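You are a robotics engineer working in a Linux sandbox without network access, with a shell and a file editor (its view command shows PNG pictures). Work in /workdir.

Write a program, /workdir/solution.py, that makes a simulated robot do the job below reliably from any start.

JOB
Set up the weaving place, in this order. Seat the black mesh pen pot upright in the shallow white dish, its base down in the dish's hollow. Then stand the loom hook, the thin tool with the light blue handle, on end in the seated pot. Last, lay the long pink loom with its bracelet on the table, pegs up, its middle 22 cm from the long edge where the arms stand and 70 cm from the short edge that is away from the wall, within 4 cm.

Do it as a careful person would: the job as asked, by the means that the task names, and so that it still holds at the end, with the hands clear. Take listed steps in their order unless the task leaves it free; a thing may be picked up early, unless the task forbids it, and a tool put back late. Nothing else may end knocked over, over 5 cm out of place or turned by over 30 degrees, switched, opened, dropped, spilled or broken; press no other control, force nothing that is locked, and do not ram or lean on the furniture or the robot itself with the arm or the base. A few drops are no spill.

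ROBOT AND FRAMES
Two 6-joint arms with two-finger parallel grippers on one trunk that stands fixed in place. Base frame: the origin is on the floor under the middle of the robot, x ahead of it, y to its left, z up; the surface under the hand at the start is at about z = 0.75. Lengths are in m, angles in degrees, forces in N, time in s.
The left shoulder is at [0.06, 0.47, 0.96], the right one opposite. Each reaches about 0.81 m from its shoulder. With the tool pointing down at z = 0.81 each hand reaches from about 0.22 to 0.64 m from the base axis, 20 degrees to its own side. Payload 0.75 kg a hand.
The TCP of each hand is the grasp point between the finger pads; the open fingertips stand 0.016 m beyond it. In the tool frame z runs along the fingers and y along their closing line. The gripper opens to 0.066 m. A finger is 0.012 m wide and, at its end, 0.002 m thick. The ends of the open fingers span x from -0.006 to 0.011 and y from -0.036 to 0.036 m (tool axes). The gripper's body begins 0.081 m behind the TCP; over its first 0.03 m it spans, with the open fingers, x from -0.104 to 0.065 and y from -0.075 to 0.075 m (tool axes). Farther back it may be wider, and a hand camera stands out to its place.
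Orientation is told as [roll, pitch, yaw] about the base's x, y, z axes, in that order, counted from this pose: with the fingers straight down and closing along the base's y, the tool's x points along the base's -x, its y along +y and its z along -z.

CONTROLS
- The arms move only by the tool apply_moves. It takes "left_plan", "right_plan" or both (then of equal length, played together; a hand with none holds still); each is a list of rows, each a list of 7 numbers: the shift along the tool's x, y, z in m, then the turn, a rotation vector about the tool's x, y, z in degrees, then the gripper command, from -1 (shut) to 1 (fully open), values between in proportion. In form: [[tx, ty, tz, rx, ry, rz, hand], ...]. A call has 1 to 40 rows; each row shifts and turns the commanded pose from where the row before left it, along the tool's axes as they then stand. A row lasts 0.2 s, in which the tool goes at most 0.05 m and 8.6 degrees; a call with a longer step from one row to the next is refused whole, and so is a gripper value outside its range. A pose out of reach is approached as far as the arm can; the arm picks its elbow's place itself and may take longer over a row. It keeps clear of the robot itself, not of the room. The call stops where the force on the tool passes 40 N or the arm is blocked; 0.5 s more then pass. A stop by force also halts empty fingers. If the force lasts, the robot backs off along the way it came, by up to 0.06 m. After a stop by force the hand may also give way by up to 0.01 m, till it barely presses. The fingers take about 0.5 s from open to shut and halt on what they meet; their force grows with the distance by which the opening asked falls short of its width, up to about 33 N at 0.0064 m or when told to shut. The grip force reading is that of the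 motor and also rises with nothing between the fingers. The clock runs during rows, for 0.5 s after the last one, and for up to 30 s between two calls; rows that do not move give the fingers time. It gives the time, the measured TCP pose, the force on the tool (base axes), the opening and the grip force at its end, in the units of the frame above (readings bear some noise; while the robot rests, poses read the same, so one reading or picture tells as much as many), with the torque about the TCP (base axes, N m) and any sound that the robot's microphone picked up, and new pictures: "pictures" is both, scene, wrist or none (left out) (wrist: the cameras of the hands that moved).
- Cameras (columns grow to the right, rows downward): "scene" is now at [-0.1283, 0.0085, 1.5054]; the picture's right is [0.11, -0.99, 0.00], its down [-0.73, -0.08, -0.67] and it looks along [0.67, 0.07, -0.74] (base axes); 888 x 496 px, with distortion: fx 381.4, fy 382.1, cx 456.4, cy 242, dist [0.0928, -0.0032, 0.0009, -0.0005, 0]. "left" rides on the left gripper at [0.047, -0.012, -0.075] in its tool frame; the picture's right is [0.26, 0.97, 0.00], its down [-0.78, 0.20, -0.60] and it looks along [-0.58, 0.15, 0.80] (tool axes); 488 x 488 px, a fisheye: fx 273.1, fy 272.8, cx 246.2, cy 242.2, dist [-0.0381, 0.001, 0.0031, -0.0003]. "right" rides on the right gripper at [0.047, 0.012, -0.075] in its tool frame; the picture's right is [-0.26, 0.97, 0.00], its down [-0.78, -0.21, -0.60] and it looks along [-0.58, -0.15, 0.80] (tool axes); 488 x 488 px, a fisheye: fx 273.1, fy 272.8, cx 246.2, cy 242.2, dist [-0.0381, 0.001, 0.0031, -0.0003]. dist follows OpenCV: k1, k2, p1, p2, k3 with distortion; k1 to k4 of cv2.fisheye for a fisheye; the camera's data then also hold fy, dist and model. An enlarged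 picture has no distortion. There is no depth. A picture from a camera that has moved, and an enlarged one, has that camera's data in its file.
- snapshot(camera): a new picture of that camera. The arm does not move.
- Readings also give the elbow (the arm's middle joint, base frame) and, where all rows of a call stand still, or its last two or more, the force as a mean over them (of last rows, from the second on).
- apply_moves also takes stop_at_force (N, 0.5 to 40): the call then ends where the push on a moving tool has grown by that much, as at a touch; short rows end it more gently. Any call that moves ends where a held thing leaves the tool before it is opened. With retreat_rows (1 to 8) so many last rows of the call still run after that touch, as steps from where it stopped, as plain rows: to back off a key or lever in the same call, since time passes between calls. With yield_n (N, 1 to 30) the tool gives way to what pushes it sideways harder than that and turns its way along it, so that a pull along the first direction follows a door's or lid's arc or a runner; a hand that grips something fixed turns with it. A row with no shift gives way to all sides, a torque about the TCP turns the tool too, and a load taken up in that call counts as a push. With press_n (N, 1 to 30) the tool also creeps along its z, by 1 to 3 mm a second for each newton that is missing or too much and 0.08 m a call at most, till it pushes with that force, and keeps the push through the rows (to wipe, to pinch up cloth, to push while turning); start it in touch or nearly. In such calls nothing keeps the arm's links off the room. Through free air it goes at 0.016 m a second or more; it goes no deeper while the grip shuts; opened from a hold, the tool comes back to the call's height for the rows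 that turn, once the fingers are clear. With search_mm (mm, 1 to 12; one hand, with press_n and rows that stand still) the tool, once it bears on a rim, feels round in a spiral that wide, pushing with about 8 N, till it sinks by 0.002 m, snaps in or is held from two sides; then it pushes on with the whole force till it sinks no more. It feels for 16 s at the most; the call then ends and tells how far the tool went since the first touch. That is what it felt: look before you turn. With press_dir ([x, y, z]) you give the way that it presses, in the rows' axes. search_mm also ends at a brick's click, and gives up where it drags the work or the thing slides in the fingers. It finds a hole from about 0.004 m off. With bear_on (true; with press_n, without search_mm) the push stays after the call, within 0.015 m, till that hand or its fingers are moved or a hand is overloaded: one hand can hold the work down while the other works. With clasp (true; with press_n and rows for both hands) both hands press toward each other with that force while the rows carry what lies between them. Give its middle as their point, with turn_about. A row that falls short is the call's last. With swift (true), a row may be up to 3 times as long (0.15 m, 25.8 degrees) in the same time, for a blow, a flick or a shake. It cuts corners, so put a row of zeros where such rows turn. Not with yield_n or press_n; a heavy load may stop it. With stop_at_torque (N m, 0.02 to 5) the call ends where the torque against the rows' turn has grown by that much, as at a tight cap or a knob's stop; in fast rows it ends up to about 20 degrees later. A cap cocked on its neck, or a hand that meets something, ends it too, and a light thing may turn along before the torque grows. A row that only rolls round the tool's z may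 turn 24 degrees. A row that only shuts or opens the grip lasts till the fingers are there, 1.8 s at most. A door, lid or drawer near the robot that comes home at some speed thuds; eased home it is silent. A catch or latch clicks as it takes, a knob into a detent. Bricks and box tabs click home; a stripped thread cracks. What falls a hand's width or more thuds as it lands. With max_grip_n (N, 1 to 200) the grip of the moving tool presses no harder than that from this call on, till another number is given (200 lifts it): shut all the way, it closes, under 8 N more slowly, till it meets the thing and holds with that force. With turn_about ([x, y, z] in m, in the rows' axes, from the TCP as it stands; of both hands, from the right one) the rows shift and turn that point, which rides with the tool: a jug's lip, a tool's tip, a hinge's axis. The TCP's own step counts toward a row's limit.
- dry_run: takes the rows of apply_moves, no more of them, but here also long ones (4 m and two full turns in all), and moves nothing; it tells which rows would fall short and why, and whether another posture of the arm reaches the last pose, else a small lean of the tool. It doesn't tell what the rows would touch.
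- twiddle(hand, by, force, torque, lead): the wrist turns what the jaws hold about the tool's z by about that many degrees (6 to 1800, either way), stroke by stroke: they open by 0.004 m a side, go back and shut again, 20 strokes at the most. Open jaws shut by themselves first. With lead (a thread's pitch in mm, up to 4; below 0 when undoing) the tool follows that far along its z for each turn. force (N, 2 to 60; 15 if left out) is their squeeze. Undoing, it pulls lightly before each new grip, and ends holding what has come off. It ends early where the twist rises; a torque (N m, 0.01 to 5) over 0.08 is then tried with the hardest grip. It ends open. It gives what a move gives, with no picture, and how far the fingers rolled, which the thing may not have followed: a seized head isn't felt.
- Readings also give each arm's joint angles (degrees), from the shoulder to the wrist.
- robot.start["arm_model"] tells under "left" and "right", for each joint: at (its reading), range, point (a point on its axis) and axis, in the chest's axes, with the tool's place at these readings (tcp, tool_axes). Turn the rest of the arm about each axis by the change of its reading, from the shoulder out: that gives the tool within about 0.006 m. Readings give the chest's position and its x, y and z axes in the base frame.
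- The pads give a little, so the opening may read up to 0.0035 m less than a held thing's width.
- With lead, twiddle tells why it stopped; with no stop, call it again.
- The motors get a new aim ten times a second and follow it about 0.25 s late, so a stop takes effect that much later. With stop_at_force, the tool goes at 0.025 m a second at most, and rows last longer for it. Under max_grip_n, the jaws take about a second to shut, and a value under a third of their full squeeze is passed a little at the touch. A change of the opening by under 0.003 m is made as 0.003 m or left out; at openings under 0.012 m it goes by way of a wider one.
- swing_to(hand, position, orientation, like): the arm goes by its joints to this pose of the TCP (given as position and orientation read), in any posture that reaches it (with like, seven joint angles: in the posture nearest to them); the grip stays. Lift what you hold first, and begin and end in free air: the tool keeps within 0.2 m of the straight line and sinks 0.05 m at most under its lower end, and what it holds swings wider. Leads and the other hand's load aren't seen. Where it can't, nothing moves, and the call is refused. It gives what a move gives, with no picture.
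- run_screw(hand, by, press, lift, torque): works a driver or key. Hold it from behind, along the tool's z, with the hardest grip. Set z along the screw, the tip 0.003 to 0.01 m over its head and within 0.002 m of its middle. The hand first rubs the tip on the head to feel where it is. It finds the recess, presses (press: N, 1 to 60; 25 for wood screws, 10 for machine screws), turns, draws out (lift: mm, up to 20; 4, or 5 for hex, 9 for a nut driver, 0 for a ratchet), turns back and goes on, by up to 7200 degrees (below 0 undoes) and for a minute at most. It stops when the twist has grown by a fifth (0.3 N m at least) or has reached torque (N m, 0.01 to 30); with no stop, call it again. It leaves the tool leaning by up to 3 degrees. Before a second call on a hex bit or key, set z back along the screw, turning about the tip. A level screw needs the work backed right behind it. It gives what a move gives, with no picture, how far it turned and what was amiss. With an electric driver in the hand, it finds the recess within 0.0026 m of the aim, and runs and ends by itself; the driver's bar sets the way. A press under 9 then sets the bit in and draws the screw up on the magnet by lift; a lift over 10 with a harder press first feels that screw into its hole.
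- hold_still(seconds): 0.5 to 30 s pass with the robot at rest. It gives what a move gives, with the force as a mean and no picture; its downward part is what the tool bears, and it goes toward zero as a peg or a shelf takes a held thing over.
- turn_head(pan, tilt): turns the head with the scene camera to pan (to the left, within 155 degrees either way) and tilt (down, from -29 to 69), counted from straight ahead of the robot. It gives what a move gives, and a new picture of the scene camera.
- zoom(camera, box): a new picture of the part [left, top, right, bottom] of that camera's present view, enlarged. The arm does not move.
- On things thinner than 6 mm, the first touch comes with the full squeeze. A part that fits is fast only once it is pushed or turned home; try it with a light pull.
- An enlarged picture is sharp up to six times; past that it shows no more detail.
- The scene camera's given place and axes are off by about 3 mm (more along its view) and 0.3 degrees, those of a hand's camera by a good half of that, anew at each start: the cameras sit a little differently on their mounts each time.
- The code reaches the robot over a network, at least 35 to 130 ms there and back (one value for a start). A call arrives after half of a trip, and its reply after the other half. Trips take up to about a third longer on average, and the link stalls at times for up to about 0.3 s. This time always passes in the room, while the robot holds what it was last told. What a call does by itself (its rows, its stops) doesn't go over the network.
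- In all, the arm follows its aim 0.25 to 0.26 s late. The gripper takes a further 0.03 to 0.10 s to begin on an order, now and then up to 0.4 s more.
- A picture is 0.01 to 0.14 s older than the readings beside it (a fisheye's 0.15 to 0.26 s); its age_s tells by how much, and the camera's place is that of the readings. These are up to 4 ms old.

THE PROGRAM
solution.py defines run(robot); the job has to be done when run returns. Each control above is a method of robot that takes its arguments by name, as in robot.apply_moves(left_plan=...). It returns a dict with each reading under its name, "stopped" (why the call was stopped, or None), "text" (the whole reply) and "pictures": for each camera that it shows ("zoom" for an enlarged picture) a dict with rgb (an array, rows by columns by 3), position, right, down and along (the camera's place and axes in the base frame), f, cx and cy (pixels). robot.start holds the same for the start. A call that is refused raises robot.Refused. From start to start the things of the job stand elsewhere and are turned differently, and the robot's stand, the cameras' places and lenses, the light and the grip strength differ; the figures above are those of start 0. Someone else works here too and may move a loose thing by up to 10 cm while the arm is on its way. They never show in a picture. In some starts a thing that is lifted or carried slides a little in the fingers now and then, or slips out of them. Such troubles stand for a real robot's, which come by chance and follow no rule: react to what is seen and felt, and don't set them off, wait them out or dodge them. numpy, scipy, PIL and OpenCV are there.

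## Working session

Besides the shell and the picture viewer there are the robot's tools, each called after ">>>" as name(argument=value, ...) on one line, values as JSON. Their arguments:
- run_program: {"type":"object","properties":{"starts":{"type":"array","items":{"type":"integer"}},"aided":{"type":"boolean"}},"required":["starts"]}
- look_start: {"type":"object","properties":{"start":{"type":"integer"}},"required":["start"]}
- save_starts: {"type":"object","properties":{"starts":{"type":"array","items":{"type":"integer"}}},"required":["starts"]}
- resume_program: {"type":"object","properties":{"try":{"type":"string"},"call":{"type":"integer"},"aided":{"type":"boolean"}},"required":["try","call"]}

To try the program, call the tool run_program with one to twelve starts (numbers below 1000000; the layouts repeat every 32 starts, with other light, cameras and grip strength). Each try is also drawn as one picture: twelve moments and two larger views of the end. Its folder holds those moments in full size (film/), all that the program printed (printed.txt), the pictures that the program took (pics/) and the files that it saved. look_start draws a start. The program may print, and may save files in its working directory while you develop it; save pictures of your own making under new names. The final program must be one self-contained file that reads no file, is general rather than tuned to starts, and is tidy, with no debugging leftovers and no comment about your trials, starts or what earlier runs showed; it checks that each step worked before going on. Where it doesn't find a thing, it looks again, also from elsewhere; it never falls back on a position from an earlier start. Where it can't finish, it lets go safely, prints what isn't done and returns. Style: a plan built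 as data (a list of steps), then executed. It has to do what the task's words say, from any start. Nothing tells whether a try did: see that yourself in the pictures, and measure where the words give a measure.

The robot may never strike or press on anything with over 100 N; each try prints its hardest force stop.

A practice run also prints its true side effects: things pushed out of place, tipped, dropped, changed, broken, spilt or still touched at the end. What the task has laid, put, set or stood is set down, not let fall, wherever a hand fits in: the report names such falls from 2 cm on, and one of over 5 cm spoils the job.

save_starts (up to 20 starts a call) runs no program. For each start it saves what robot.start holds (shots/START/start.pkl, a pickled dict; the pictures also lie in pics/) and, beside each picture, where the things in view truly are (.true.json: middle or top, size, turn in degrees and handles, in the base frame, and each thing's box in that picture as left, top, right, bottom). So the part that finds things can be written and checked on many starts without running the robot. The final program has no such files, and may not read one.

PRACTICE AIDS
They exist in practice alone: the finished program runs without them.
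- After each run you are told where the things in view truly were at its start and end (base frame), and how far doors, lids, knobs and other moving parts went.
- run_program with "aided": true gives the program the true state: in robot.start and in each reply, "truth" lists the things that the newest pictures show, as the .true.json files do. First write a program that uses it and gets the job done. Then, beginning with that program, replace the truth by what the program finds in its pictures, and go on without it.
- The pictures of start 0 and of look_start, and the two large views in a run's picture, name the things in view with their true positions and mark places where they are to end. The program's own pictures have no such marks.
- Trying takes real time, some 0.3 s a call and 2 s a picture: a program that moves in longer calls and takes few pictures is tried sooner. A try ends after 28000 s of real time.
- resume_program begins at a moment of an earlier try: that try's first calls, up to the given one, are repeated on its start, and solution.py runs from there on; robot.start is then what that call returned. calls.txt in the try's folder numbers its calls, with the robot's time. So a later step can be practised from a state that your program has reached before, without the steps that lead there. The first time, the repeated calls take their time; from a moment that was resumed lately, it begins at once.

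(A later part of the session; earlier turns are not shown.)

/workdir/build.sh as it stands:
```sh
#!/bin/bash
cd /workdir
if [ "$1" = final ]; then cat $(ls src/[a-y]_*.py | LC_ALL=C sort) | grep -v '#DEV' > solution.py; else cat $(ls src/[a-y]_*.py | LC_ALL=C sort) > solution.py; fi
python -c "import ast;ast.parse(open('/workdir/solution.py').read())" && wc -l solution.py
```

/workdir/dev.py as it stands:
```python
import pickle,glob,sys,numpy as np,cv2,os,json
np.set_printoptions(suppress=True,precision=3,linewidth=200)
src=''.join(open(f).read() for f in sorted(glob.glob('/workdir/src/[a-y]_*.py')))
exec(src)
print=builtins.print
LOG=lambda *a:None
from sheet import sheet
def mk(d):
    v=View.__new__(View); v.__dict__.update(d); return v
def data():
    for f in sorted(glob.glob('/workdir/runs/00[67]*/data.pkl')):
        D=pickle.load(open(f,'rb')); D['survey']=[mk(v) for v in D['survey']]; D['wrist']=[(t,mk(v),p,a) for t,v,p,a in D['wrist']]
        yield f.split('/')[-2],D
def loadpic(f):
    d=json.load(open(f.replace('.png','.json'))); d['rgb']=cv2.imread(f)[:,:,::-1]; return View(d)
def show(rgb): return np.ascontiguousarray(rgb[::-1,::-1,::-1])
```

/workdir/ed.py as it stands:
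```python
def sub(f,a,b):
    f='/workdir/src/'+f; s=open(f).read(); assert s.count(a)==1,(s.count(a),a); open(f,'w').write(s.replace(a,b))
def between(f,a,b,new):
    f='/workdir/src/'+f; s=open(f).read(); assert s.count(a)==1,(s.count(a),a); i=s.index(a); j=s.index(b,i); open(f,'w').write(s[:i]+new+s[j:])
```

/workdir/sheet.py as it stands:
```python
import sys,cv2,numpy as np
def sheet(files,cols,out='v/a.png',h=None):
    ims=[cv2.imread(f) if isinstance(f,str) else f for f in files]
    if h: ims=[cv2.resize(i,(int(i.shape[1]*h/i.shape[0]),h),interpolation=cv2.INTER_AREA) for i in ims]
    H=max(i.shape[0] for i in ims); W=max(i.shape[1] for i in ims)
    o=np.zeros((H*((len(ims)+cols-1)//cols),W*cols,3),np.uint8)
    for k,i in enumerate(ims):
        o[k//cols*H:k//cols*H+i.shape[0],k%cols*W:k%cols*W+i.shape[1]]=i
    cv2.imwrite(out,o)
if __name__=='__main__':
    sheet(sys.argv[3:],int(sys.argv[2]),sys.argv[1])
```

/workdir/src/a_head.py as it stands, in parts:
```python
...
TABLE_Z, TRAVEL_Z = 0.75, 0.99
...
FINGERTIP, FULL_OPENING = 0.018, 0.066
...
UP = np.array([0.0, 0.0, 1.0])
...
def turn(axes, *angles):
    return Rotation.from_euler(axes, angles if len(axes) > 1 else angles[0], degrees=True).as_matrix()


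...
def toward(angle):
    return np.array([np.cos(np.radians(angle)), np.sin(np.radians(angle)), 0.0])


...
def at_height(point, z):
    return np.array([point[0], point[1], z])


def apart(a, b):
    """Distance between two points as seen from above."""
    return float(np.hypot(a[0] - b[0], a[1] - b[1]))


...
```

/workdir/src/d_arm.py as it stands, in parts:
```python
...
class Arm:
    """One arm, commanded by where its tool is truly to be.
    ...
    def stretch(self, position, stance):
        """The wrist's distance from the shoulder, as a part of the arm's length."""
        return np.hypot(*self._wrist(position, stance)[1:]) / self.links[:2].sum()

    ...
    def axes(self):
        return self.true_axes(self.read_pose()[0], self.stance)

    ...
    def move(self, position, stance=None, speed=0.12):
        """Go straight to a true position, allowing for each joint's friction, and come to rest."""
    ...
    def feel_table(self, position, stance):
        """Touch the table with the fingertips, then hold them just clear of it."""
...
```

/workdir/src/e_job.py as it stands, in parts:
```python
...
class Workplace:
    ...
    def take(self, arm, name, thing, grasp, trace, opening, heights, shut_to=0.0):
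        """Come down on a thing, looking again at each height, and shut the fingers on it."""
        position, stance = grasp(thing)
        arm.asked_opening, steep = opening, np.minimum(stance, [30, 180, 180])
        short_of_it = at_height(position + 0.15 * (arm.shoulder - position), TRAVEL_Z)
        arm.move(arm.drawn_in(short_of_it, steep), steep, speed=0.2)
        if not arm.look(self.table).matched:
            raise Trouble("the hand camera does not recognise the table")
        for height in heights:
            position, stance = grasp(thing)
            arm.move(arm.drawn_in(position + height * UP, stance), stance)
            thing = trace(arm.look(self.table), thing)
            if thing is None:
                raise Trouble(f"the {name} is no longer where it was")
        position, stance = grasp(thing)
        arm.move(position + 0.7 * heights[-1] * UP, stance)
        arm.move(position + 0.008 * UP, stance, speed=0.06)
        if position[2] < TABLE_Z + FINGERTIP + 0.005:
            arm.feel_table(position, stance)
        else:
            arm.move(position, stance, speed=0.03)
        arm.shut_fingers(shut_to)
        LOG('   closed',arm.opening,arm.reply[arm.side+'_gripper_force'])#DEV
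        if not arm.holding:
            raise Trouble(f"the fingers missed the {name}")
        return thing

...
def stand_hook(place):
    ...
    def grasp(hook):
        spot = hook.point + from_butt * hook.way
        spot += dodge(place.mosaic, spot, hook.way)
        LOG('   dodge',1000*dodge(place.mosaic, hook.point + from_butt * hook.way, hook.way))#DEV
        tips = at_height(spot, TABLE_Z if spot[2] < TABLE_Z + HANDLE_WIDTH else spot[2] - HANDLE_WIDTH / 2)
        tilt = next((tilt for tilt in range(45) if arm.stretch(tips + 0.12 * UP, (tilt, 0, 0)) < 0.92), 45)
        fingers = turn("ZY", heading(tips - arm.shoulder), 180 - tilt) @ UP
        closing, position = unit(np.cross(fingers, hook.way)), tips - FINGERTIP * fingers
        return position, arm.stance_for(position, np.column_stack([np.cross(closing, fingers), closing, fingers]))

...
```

View /workdir/runs/034_start346/film.png

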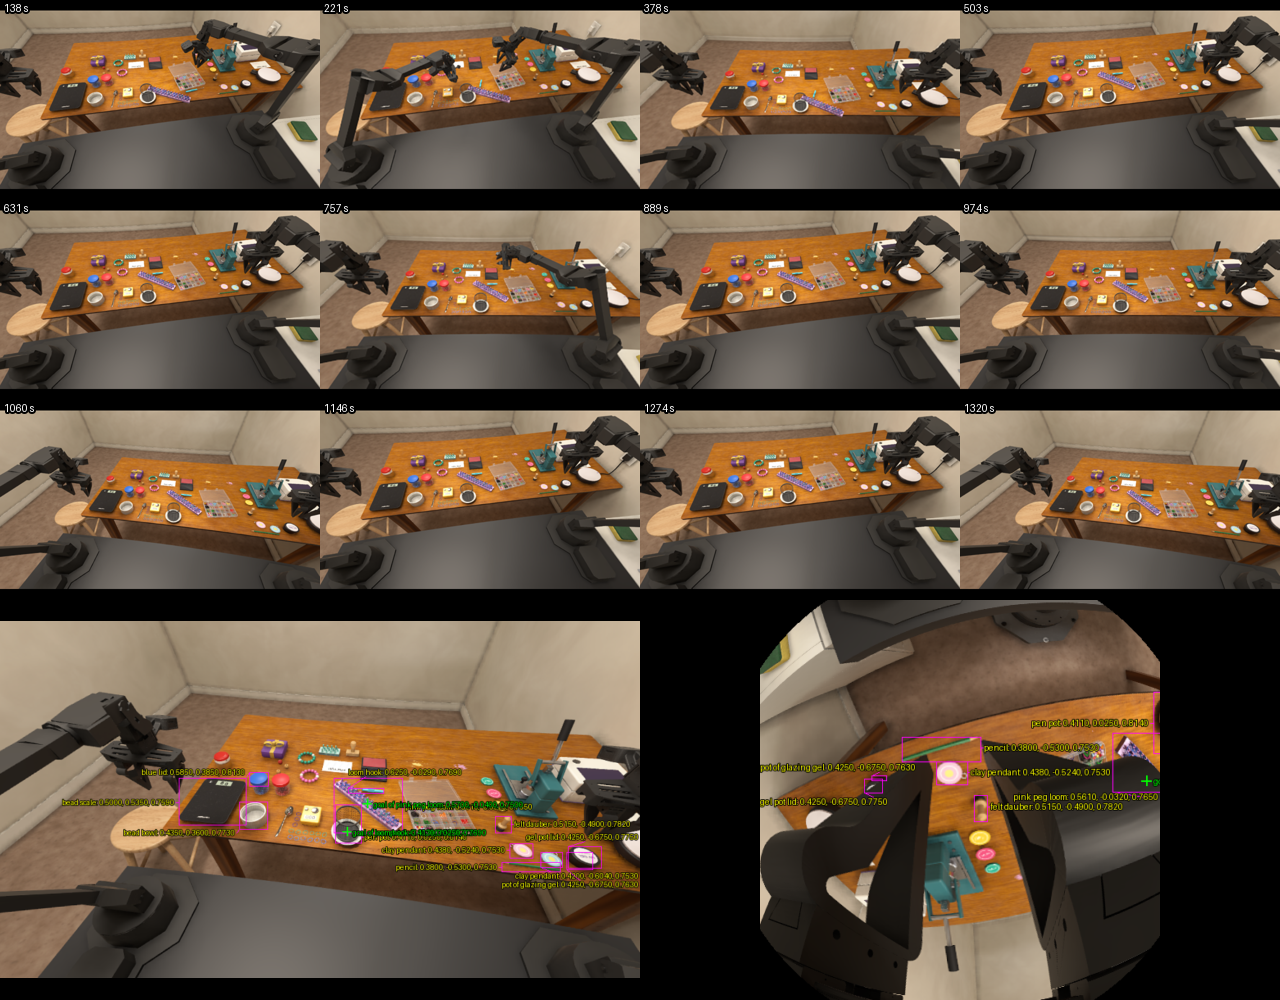

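```bash
cd /workdir; tail -60 runs/033_start346/log.txt | cut -c1-260; cat > t60.py <<'E'
import cv2,numpy as np
fs=['033_start346/pics/335_zoom','033_start346/pics/336_zoom','033_start346/pics/342_right','033_start346/pics/364_zoom','033_start346/pics/362_zoom','034_start346/pics/375_zoom','034_start346/pics/372_zoom','034_start346/pics/373_zoom','034_start346/pics/383_right']
ims=[]
for f in fs:
    im=cv2.imread('runs/'+f+'.png'); s=420/max(im.shape[:2]); im=cv2.resize(im,None,fx=s,fy=s); c=np.zeros((420,420,3),np.uint8); c[:im.shape[0],:im.shape[1]]=im
    cv2.putText(c,f[:3]+f[-10:],(5,15),0,0.5,(0,255,0),1); ims.append(c)
cv2.imwrite('v/a.png',np.vstack([np.hstack(ims[i:i+3]) for i in (0,3,6)]))
E
python t60.py; head -5 runs/034_start346/calls.txt; sed -n 316,326p runs/034_start346/calls.txt
```

```text
   dish fits [np.float64(0.74), np.float64(0.18), np.float64(0.17)]
   trace_pot [0.51] [0.46 0.6  0.49] [ 1.1 -0.6 -0. ] [-2.6  0.9]
   seated? [ 1.105 -0.555 15.   ] [-2.581  0.898]
   standing cover 1.0 [0.033 0.    0.004] [-0.588  0.013  0.809]
   trace_loom 161 0 0
   laid? [ 0.425 -0.114  0.75 ] [ 0.572 -0.038  0.75 ] 62.569
Going to lay the loom in its place.
   goal [0. 0. 0.] 50.569 62.569
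   move 404.0 right [ 0.367 -0.174  0.99 ] [ 24.4  -9.4 -22.5] err [-0.2 -0.5  0.5] [0.1 0.  0. ] open 0.066
   look right True [ 5.389  0.547 -3.124] [-0.568 -0.816  2.314]
   move 407.7 right [ 0.421 -0.121  0.888] [ 24.6  -8.9 -22.1] err [-0.  -0.2  0.5] [-0.1 -0.1  0.2] open 0.066
   look right True [ 6.23   0.649 -2.34 ] [-0.96  -0.637  2.085]
   trace_loom 14 0 0
Trouble: the loom is no longer where it was
   move 411.9 right [ 0.422 -0.122  0.99 ] [ 24.6  -8.9 -22.1] err [-0.8 -0.3 -1.1] [-0.5  0.2 -0.3] open 0.066
   dish fits [np.float64(0.74), np.float64(0.21), np.float64(0.17)]
   trace_pot [0.52] [0.44 0.67 0.46] [ 1.4 -0.5  0. ] [-3.5  0.5]
   seated? [ 1.396 -0.544 15.   ] [-3.453  0.508]
   standing cover 1.0 [0.032 0.009 0.004] [-0.589 -0.043  0.807]
   trace_loom 162 0 0
   laid? [ 0.425 -0.114  0.75 ] [ 0.571 -0.038  0.75 ] 62.759
Going to lay the loom in its place.
   goal [0. 0. 0.] 50.759 62.759
   move 422.6 right [ 0.367 -0.173  0.99 ] [ 24.6  -9.4 -22.6] err [ 0.3 -0.  -0.1] [-0.3  0.  -0.3] open 0.066
   look right True [ 6.169 -0.323 -2.342] [-0.601 -0.621  2.27 ]
   move 426.1 right [ 0.421 -0.121  0.888] [ 27.2  -8.5 -22.7] err [-0.4 -0.  -0.3] [-0.   0.2  0.1] open 0.066
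   look right True [17.431 -1.448 -0.612] [-1.261  1.919  3.12 ]
   trace_loom 101 0 0
   move 429.1 right [ 0.421 -0.121  0.828] [ 24.6  -9.5 -22.7] err [1.6 0.8 1.2] [ 0.4  0.1 -0.2] open 0.066
   look right True [ 5.788 -0.451 -2.107] [-0.499 -0.631  2.328]
   trace_loom 56 0 0
   move 431.6 right [ 0.422 -0.121  0.81 ] [ 24.9  -9.2 -21.4] err [ 0.7 -0.7  1. ] [0.3 0.1 0. ] open 0.066
   move 433.2 right [ 0.422 -0.121  0.776] [ 24.9  -9.2 -21.4] err [0.2 1.3 1.5] [ 0.2 -0.1 -0.3] open 0.066
   move 434.6 right [ 0.422 -0.121  0.766] [ 24.9  -9.2 -21.4] err [-0.7 -0.   0.2] [-0.2  0.  -0. ] open 0.066
   touched -1.848 [0.11, -0.14, 5.76]
   move 436.1 right [ 0.422 -0.121  0.768] [ 24.9  -9.2 -21.4] err [-0.2  0.5 -1.2] [ 0.1 -0.1  0.3] open 0.066
   closed 0.046 16.3
   move 439.3 right [ 0.432 -0.127  0.77 ] [ 24.6  -9.8 -22.8] err [-1.  -1.1 -0.7] [-0.2  0.1 -0.3] open 0.046
   move 441.0 right [ 0.432 -0.127  0.798] [ 24.6  -9.8 -22.8] err [-1.3 -1.5 -4.7] [-0.9  0.  -0. ] open 0.046
   STOP [('stopped', 'stopped in row 10 (right hand): the held thing left the tool; the commanded pose is now the measured one'), ('time', 444.1), ('right_position', [0.5414, -0.0594, 0.7997]), ('right_orientation', [-1.3, -25.9, 55.1]), ('right_wrist_force', 
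Trouble: the right arm stopped: stopped in row 10 (right hand): the held thing left the tool; the commanded pose is now the measured one
   move 449.6 right [ 0.523 -0.075  0.99 ] [ 25.9  -5.5 -13.6] err [-1.9 -0.3 16.1] [ 1.4 -0.3 -0.1] open 0.065
   dish fits [np.float64(0.62), np.float64(0.19), np.float64(0.19)]
   trace_pot [0.55] [0.54 0.67 0.44] [-0.3 -1.7 -0. ] [-1.7  1.4]
   seated? [-0.261 -1.671 15.   ] [-1.715  1.449]
   standing cover 1.0 [0.033 0.    0.004] [-0.579 -0.003  0.815]
   trace_loom 0 0 0
   laid? [ 0.539 -0.075  0.75 ] [ 0.57  -0.039  0.75 ] 57.0
Going to lay the loom in its place.
   goal [ 0. -0.  0.] 53.0 57.0
   move 460.9 right [ 0.463 -0.14   0.99 ] [ 24.9  -9.1 -21.2] err [-0.1 -0.   0.7] [-0.1  0.1 -0.1] open 0.065
   look right False [ 6.032 -0.713 -2.24 ] [-0.119 -0.57   2.514]
Trouble: the hand camera does not recognise the table
   dish fits [np.float64(0.61), np.float64(0.19), np.float64(0.17)]
   trace_pot [0.56] [0.5  0.69 0.47] [-0.1 -1.7 -0. ] [-1.7  1.5]
   seated? [-0.108 -1.715 15.   ] [-1.738  1.542]
   standing cover 1.0 [0.033 0.    0.004] [-0.58   0.022  0.815]
   trace_loom 4 0 0
   laid? [ 0.542 -0.075  0.75 ] [ 0.571 -0.038  0.75 ] 57.0
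Not done: lay the loom in its place.
1 1.9 s swing_to
2 3.4 s swing_to
3 4.6 s turn_head
4 5.7 s hold_still
5 5.8 s snapshot
316 446.1 s apply_moves
317 448.5 s apply_moves
318 449.4 s swing_to
319 452.4 s apply_moves
320 454.6 s swing_to
321 455.4 s swing_to
322 456.3 s swing_to
323 457.4 s turn_head
324 458.7 s hold_still
325 458.8 s snapshot
326 459.0 s zoom
```

View /workdir/v/a.png

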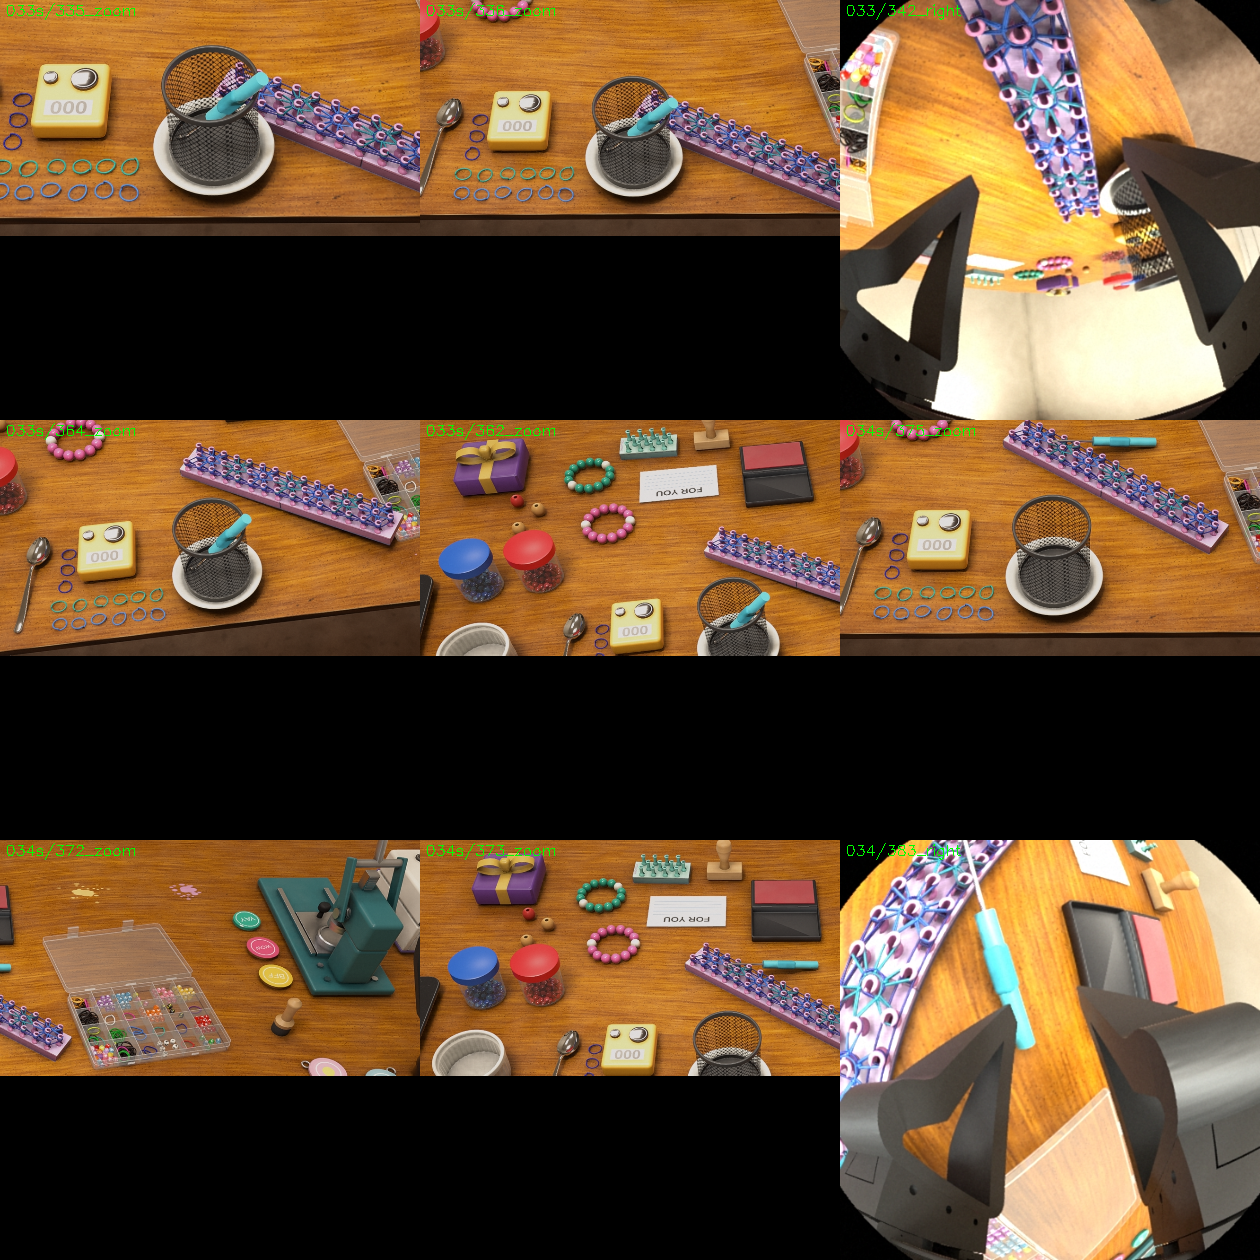

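```bash
cd /workdir; cat > t61.py <<'E'
exec(open('dev.py').read())
import types
S=pickle.load(open(sorted(glob.glob('shots/*/start.pkl'))[0],'rb'))
r=types.SimpleNamespace(start=S); a=Arm(r,'right'); print(a.links,a.shoulder)
for d in np.arange(0.5,0.76,0.02):
    tips=at_height(a.shoulder+d*toward(30),TABLE_Z)
    def f(h,lim,exact=False):
        return next((t for t in range(60) if a.stretch(tips+h*UP-(FINGERTIP*(turn("ZY",30,180-t)@UP) if exact else 0),(t,0,0))<lim),60)
    print(round(d,2),f(0.12,0.92),f(0.03,0.93,True),f(0.03,0.95,True),f(0.0,0.96,True))
# hook distances in layouts
ds=[]
for f in sorted(glob.glob('shots/*/pics/*scene.true.json')):
    T=json.load(open(f)); T=T if isinstance(T,list) else T.get('things',T)
    for t in T:
        if t['name']=='loom hook':
            c=np.array(t['centre']); ds.append((f.split('/')[1],c.round(2),round(min(apart(c,[0.06,0.47]),apart(c,[0.06,-0.47])),2),t['yaw']))
for d in ds: print(*d)
E
python t61.py; grep -h -B3 "touched" runs/03[345]*/log.txt | grep touched | awk '{print $2}' | tr '\n' ' '
```

```text
[0.306 0.3   0.2  ] [ 0.06 -0.47  0.96]
0.5 0 0 0 0
0.52 0 0 0 0
0.54 0 0 0 0
0.56 4 0 0 0
0.58 10 5 2 0
0.6 16 10 7 5
0.62 21 16 13 11
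0.64 27 21 18 16
0.66 33 27 23 22
0.68 40 33 29 27
0.7 47 39 35 34
0.72 55 47 42 41
0.74 60 56 50 49
0 [ 0.33 -0.37  0.76] 0.29 -74.0
1 [ 0.37 -0.43  0.76] 0.31 -176.0
10 [ 0.39 -0.35  0.76] 0.35 -90.0
11 [ 0.34 -0.35  0.76] 0.3 -90.0
12 [ 0.29 -0.35  0.76] 0.26 -90.0
13 [ 0.34 -0.35  0.76] 0.3 -90.0
14 [ 0.27 -0.36  0.76] 0.24 -97.0
15 [ 0.34 -0.37  0.76] 0.29 81.0
16 [ 0.34 -0.36  0.76] 0.3 104.0
17 [ 0.29 -0.4   0.76] 0.24 -90.0
18 [ 0.34 -0.35  0.76] 0.3 -90.0
19 [ 0.29 -0.35  0.76] 0.26 -90.0
2 [ 0.34 -0.35  0.76] 0.3 -90.0
20 [ 0.29 -0.35  0.76] 0.26 -90.0
21 [ 0.31 -0.39  0.76] 0.26 -94.0
22 [ 0.29 -0.35  0.76] 0.26 -90.0
23 [ 0.29 -0.35  0.76] 0.26 -90.0
24 [ 0.36 -0.38  0.76] 0.31 91.0
25 [ 0.39 -0.35  0.76] 0.35 -90.0
26 [ 0.37 -0.37  0.76] 0.33 -96.0
27 [ 0.34 -0.36  0.76] 0.3 66.0
28 [ 0.29 -0.36  0.76] 0.26 90.0
29 [ 0.34 -0.35  0.76] 0.3 -90.0
3 [ 0.34 -0.36  0.76] 0.3 107.0
30 [ 0.34 -0.35  0.76] 0.3 -90.0
31 [ 0.34 -0.35  0.76] 0.3 -90.0
4 [ 0.34 -0.36  0.76] 0.3 88.0
5 [ 0.34 -0.4   0.76] 0.29 -90.0
6 [ 0.39 -0.35  0.76] 0.35 -90.0
7 [ 0.29 -0.35  0.76] 0.26 -90.0
8 [ 0.34 -0.37  0.76] 0.29 -116.0
9 [ 0.34 -0.35  0.76] 0.3 -90.0
-2.338 -0.52 -1.848 10.227 6.585 5.812 7.418 6.764 8.448 6.699 6.833 5.903 6.073 6.204 6.283 6.08 6.076 6.129 6.103 6.601 6.409 5.864 6.153 -1.73 -1.283 
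```

```bash
cd /workdir; cat > e1.py <<'E'
from ed import *
sub('e_job.py','''            arm.feel_table(position, stance)
        else:''','''            arm.feel_table(position, stance)
            if abs(arm.axes[2, 1]) > 0.2:  # on a slant the lower finger rises as they shut, so the hand follows down
                arm.asked_opening = 0.6 * opening
                arm.move(position, stance, speed=0.02)
        else:''')
sub('e_job.py','''arm.stretch(tips + 0.12 * UP, (tilt, 0, 0)) < 0.92), 45)''','''arm.stretch(tips + 0.03 * UP, (tilt, 0, 0)) < 0.96), 45)''')
E
python e1.py; ./build.sh
```

```text
1257 solution.py
```

>>> resume_program(try="033_start346", call=320)

```text
start 346: the program ran to its end; ended at 624 s after 115 calls; force stops 0; side effects: none; picture: runs/036_start346/film.png
truly, at the start (base frame, m): pen pot middle [0.594, -0.091, 0.799], turned -50.0 degrees; dish top [0.41, 0.025, 0.758], turned -90.0 degrees; loom hook middle [0.373, -0.368, 0.756], turned -96.0 degrees; pot top [0.594, -0.091, 0.754], turned -50.0 degrees; pink peg loom middle [0.42, -0.118, 0.765], turned -27.0 degrees; craft table top [0.63, -0.19, 0.75], turned -90.0 degrees; bead dish middle [0.41, 0.025, 0.762], turned -90.0 degrees; rubber band middle [0.375, 0.102, 0.751]; rubber band middle [0.404, 0.102, 0.751]; rubber band middle [0.378, 0.124, 0.751]; rubber band middle [0.404, 0.124, 0.751]; rubber band middle [0.376, 0.147, 0.751]; rubber band middle [0.403, 0.146, 0.751]; count key middle [0.484, 0.148, 0.78], slid to -0.0 (shut 0.0, open 0.002); rubber band middle [0.378, 0.171, 0.751]; rubber band middle [0.403, 0.169, 0.751]
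truly, at the end (base frame, m): pen pot middle [0.411, 0.025, 0.814], turned -24.0 degrees; dish top [0.411, 0.025, 0.758], turned -91.0 degrees; loom hook middle [0.406, 0.03, 0.827], turned -52.0 degrees; pot top [0.413, 0.024, 0.769], turned -24.0 degrees; pink peg loom middle [0.57, -0.044, 0.765], turned -36.0 degrees; craft table top [0.63, -0.19, 0.75], turned -90.0 degrees; pencil middle [0.38, -0.53, 0.753], turned 180.0 degrees; clay pendant middle [0.438, -0.524, 0.753], turned -30.0 degrees; bead bowl middle [0.435, 0.36, 0.773], turned -90.0 degrees; clay pendant middle [0.42, -0.604, 0.753], turned -130.0 degrees; felt dauber middle [0.515, -0.49, 0.782], turned -90.0 degrees; bead scale middle [0.5, 0.535, 0.759], turned 90.0 degrees; gel pot lid middle [0.425, -0.675, 0.775], turned 90.0 degrees; pot of glazing gel middle [0.425, -0.675, 0.763], turned 90.0 degrees; blue lid middle [0.585, 0.385, 0.813], turned -90.0 degrees; rubber band middle [0.377, 0.217, 0.751]
truly, parts that move: count key slides from 0 (shut) to 2 (open) mm: -0 at the start, -0 to -0 on the way, -0 at the end; clear key slides from 0 (shut) to 2 (open) mm: -0 at the start, -0 to -0 on the way, -0 at the end; ink pad lid turns from 0 (shut) to 180 (open) degrees: 180 at the start, 180 to 180 on the way, 180 at the end
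Trouble: the right arm stopped: stopped in row 3 (right hand): the held thing left the tool; the commanded pose is now the measured one
```

```bash
cd /workdir; grep -v "^   look\|dish fits\|trace_pot\|dodge" runs/036_start346/log.txt | cut -c1-200 | head -70
```

```text
   seated? [-0.607 -1.333 15.   ] [-1.275  1.321]
   standing cover 0.0 [0.006 0.    0.004] [0.237 0.022 0.971]
Going to stand the loom hook in the pot.
   hook votes -20.182 -21.03 0.083
   move 466.2 left [0.418 0.214 0.99 ] [10.6 22.8 64.1] err [0.8 0.3 0.6] [ 0.2 -0.3  0.1] open 0.066
   move 473.8 right [ 0.55  -0.146  0.99 ] [ 30.    0.  118.6] err [-1.3 -0.2  0.4] [ 0.  -0.1 -0. ] open 0.028
   move 477.9 right [ 0.628 -0.095  0.864] [ 37.5   1.5 116.8] err [-1.  -0.5 -0.4] [-0.1  0.2 -0.3] open 0.028
   trace_hook [((454), (454), 463, 86), ((394), (402), 441, 67)] [-11.531  -1.235   7.973] [-11.628  -3.964  10.859]
   move 481.2 right [ 0.622 -0.095  0.815] [ 34.6   1.  112.9] err [0.5 0.5 0.2] [ 0. -0. -0.] open 0.028
   trace_hook [((458), (458), 476, 87), ((444), (449), 508, 87)] [-0.942  1.188  1.149] [-0.743 -0.327  0.78 ]
   move 484.2 right [ 0.629 -0.088  0.8  ] [ 35.5   1.1 112.7] err [-0.4  0.2  0.6] [-0.2  0.  -0.1] open 0.028
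   move 485.9 right [ 0.629 -0.088  0.773] [ 35.5   1.1 112.7] err [-0.6  0.8 -0.7] [-0.1 -0.1  0. ] open 0.028
   move 487.3 right [ 0.629 -0.088  0.763] [ 35.5   1.1 112.7] err [0.5 1.3 5.5] [ 0.3 -0.2  0. ] open 0.028
   touched 3.532 [-23.2, -14.76, 9.67]
   move 488.6 right [ 0.629 -0.088  0.77 ] [ 35.5   1.1 112.7] err [-0.8 -0.8 -0.9] [-0.5 -0.2 -0.2] open 0.028
   move 490.0 right [ 0.629 -0.088  0.765] [ 35.5   1.1 112.7] err [ 1.2 -0.7  3.6] [ 0.2 -0.  -0.2] open 0.018
   closed 0.009 24.1
   STOP [('stopped', 'stopped in row 3 (right hand): the held thing left the tool; the commanded pose is now the measured one'), ('time', 493.3), ('right_position', [0.6254, -0.085, 0.7994]), ('right_
Trouble: the right arm stopped: stopped in row 3 (right hand): the held thing left the tool; the commanded pose is now the measured one
   move 496.2 left [0.419 0.215 0.99 ] [10.6 22.8 64.1] err [ 0.9 -0.1 -0.6] [-0.1 -0.3  0.1] open 0.066
   move 501.1 right [ 0.593 -0.112  0.99 ] [ 35.5   1.1 112.7] err [-1.8 -1.5 16.7] [1.5 0.2 0.2] open 0.024
   seated? [-0.417 -1.46  15.   ] [-1.505  1.496]
   standing cover 0.0 [0.006 0.    0.004] [0.233 0.025 0.972]
Going to stand the loom hook in the pot.
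   hook votes -20.996 -20.29 0.082
   move 513.2 left [0.418 0.214 0.99 ] [ 9.4 24.  63.6] err [0.9 0.6 1.3] [ 0.3 -0.5 -0.2] open 0.066
   move 520.9 right [ 0.553 -0.145  0.99 ] [ 30.    1.1 113.9] err [-0.3  0.7 -0. ] [-0.1  0.1  0.2] open 0.028
   move 524.9 right [ 0.628 -0.096  0.864] [ 38.6   1.4 114.2] err [0.5 0.2 0.3] [ 0.2 -0.1  0.3] open 0.028
   trace_hook [((482), (482), 491, 86), ((392), (392), 432, 71)] [-11.995  -0.358   8.362] [-11.203  -4.289  10.746]
   move 528.3 right [ 0.625 -0.092  0.814] [ 36.6   1.  110.9] err [0.1 0.6 0.5] [-0.1 -0.1  0.5] open 0.028
   trace_hook [((471), (474), 474, 87), ((428), (428), 498, 86)] [-0.689  0.055  0.864] [-0.678 -0.371  0.914]
   move 531.2 right [ 0.633 -0.087  0.799] [ 36.6   1.  110.8] err [0.4 0.6 0.4] [-0.1 -0.   0.1] open 0.028
   move 532.9 right [ 0.633 -0.087  0.772] [ 36.6   1.  110.8] err [0.9 0.4 1.5] [ 0.2  0.2 -0.1] open 0.028
   move 534.3 right [ 0.633 -0.087  0.762] [ 36.6   1.  110.8] err [0.8 0.4 5.6] [ 0.1 -0.2  0.2] open 0.028
   touched 3.582 [-24.78, -16.8, 11.47]
   move 535.6 right [ 0.633 -0.087  0.77 ] [ 36.6   1.  110.8] err [-0.8 -1.2 -1. ] [-0.2  0.1 -0. ] open 0.028
   move 537.0 right [ 0.633 -0.087  0.764] [ 36.6   1.  110.8] err [1.1 0.2 1.5] [ 0.3  0.2 -0.1] open 0.017
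   closed 0.011 24.3
   move 540.4 right [ 0.635 -0.086  0.796] [ 36.6   1.  110.8] err [-0.6 -0.5 -0.3] [-0.4  0.2  0.1] open 0.011
   move 542.6 right [ 0.614 -0.1    0.926] [ 36.6   0.  110.8] err [1.4 0.5 3.3] [0.6 0.1 0.1] open 0.011
   move 548.5 right [ 0.483 -0.039  0.935] [ 53.4   0.  -13.7] err [-0.9 -0.2 -1.8] [-0.2 -0.2 -0.2] open 0.011
   move 551.4 right [ 0.435 -0.005  1.026] [ 87.9   0.  -13.8] err [ 0.7  0.8 -0.3] [-0.2 -0.2 -0. ] open 0.011
   move 553.2 right [0.387 0.03  1.026] [ 86.8   0.  -13.8] err [ 0.3  0.7 -3.2] [-0.3  0.1  0.1] open 0.011
   trace_hook [((218), (218), 218, 97), ((530), (536), 536, 87)] [ 1.867 -1.036  4.258] [2.157 3.054 0.232]
   ways [ 0.156 -0.116 -0.981] [ 0.194 -0.063 -0.979]
   from butt 0.021
   move 556.9 right [0.387 0.032 1.002] [ 83.    0.  -13.6] err [ 0.1  0.8 -1.1] [-0.3  0.3  0.3] open 0.011
   trace_hook [((219), (219), 219, 99), ((499), (502), 502, 87)] [-0.017  0.188  0.145] [0.531 0.157 0.071]
   ways [ 0.154 -0.115 -0.981] [ 0.163 -0.112 -0.98 ]
   from butt 0.021
   move 560.4 right [0.395 0.026 0.938] [ 82.7   0.  -13.2] err [-0.4  1.4 -0.1] [-0.1 -0.2 -0.1] open 0.011
   trace_hook [((199), (199), 199, 102), ((437), (437), 437, 89)] [ 0.353 -0.904  0.217] [ 0.235  0.863 -0.047]
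   ways [ 0.162 -0.114 -0.98 ] [ 0.166 -0.099 -0.981]
   from butt 0.021
   move 564.1 right [0.395 0.027 0.9  ] [ 81.9   0.  -13.5] err [ 1.1 -0.3 -0.2] [-0.1  0.1  0. ] open 0.011
   move 565.8 right [0.395 0.027 0.888] [ 81.9   0.  -13.5] err [ 0.4  1.  -0.2] [-0.   0.5  0. ] open 0.011
   move 569.8 right [ 0.355 -0.033  0.913] [ 81.9   0.  -13.5] err [-0.1  1.2 -4.2] [-0.1 -0.3 -0.1] open 0.035
   move 571.1 left [0.421 0.213 0.99 ] [ 9.4 24.  63.6] err [1.  0.5 1. ] [ 0.2 -0.3 -0. ] open 0.066
   move 574.7 right [ 0.354 -0.032  0.99 ] [ 81.9   0.  -13.5] err [ 0.   0.3 -4.3] [-0.6 -0.2  0.3] open 0.035
   seated? [ 0.823 -0.657 15.   ] [-2.321  1.03 ]
   standing cover 1.0 [0.033 0.    0.004] [-0.452  0.27   0.85 ]
   trace_loom 256 0 0
   laid? [ 0.565 -0.04   0.75 ] [ 0.57  -0.038  0.75 ] 54.546
Going to lay the loom in its place.
   goal [0. 0. 0.] 54.546 54.546
   move 587.3 right [ 0.485 -0.11   0.99 ] [ 25.6  -6.4 -17. ] err [ 0.3 -0.1  0.5] [ 0.2  0.2 -0.2] open 0.066
   move 591.0 right [ 0.545 -0.06   0.888] [ 25.5  -5.9 -16.5] err [-0.8 -0.7 -0.7] [-0.1  0.2  0.2] open 0.066
   trace_loom 209 0 0
   move 594.1 right [ 0.552 -0.053  0.828] [ 25.5  -6.4 -16.7] err [-0.1 -0.1 -0.9] [-0.3  0.1 -0.1] open 0.066
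   trace_loom 212 0 0
```

```bash
cd /workdir; cat > e1.py <<'E'
from ed import *
sub('e_job.py','''            if abs(arm.axes[2, 1]) > 0.2:  # on a slant the lower finger rises as they shut, so the hand follows down
''','''            if abs(arm.axes[2, 1]) > 0.2:  # a slanting hand has to sink further as its fingers come together
''')
sub('e_job.py','''(tilt, 0, 0)) < 0.96), 45)''','''(tilt, 0, 0)) < 0.95), 45)''')
E
python e1.py; ./build.sh final; python lint.py; cp solution.py final_037.py; diff final_031.py final_037.py
```

```text
1209 solution.py
141a142
>     """Where the picture is overexposed, the wood looks yellower and paler."""
143c144,145
<     return (hue >= 8) & (hue <= 21) & (saturation > 150) & (value > 35)
---
>     glare = value > 245
>     return (hue >= 8) & (hue <= np.where(glare, 31, 21)) & (saturation > np.where(glare, 110, 150)) & (value > 35)
453,458c455,462
<     """The sideways shift that brings a finger down midway between the hook and a thing close beside it."""
<     across = np.arange(-25, 26) / 1000
<     rgb, _ = view.colours(plane(at_height(spot, TABLE_Z), way, across[15:-15], np.cross(UP, way), across))
<     taken = (~is_wood(rgb) & shrink(~is_handle(rgb), 7)).mean(0) > 0.3
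<     left, right = (np.abs(across[taken & (across * sign > HANDLE_WIDTH / 2)]).min(initial=0.025) for sign in (1, -1))
<     return np.clip((left - right) / 2, -0.005, 0.005) * np.cross(UP, way)
---
>     """The sideways shift that keeps the fingers off a thing close beside the hook, and still off the hook."""
>     across, edge = np.arange(-28, 29) / 1000, long_edge(view)
>     points = plane(at_height(spot, TABLE_Z), way, across[18:-18], np.cross(UP, way), across)
>     rgb, _ = view.colours(points)
>     on_table = edge is None or (points - edge[0]) @ edge[1] > 0.003
>     taken = (on_table & ~is_wood(rgb) & shrink(~is_handle(rgb), 7)).mean(0) > 0.3
>     left, right = (np.abs(across[taken & (across * sign > HANDLE_WIDTH / 2)]).min(initial=0.028) for sign in (1, -1))
>     return np.clip(left - right, -0.005, 0.005) * np.cross(UP, way)
578a583,587
> def long_edge(view):
>     """The edge of the table where the arms stand."""
>     return table_edge(view, np.array([0.18, 0, TABLE_Z]), toward(0), np.arange(-0.5, 0.55, 0.004))
> 
> 
581,582c590,591
<     long_edge = table_edge(view, np.array([0.18, 0, TABLE_Z]), toward(0), np.arange(-0.5, 0.55, 0.004))
<     if long_edge is None:
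---
>     front = long_edge(view)
>     if front is None:
584,586c593,594
<     corner_side = np.array([long_edge[0][0], 0.9, TABLE_Z])
<     short_edge = table_edge(view, corner_side, toward(-90), np.arange(0.03, 0.55, 0.004))
<     if short_edge is None:
---
>     end = table_edge(view, np.array([front[0][0], 0.9, TABLE_Z]), toward(-90), np.arange(0.03, 0.55, 0.004))
>     if end is None:
588,589c596,597
<     normals = np.array([long_edge[1][:2], short_edge[1][:2]])
<     levels = [long_edge[0] @ long_edge[1] + FROM_LONG_EDGE, short_edge[0] @ short_edge[1] + FROM_SHORT_EDGE]
---
>     normals = np.array([front[1][:2], end[1][:2]])
>     levels = [front[0] @ front[1] + FROM_LONG_EDGE, end[0] @ end[1] + FROM_SHORT_EDGE]
904a913,915
>             if abs(arm.axes[2, 1]) > 0.2:  # a slanting hand has to sink further as its fingers come together
>                 arm.asked_opening = 0.6 * opening
>                 arm.move(position, stance, speed=0.02)
1030c1041
<         tilt = next((tilt for tilt in range(45) if arm.stretch(tips + 0.12 * UP, (tilt, 0, 0)) < 0.92), 45)
---
>         tilt = next((tilt for tilt in range(45) if arm.stretch(tips + 0.03 * UP, (tilt, 0, 0)) < 0.95), 45)
1178c1189
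< ROUNDS = 12
---
> ROUNDS = 20
```

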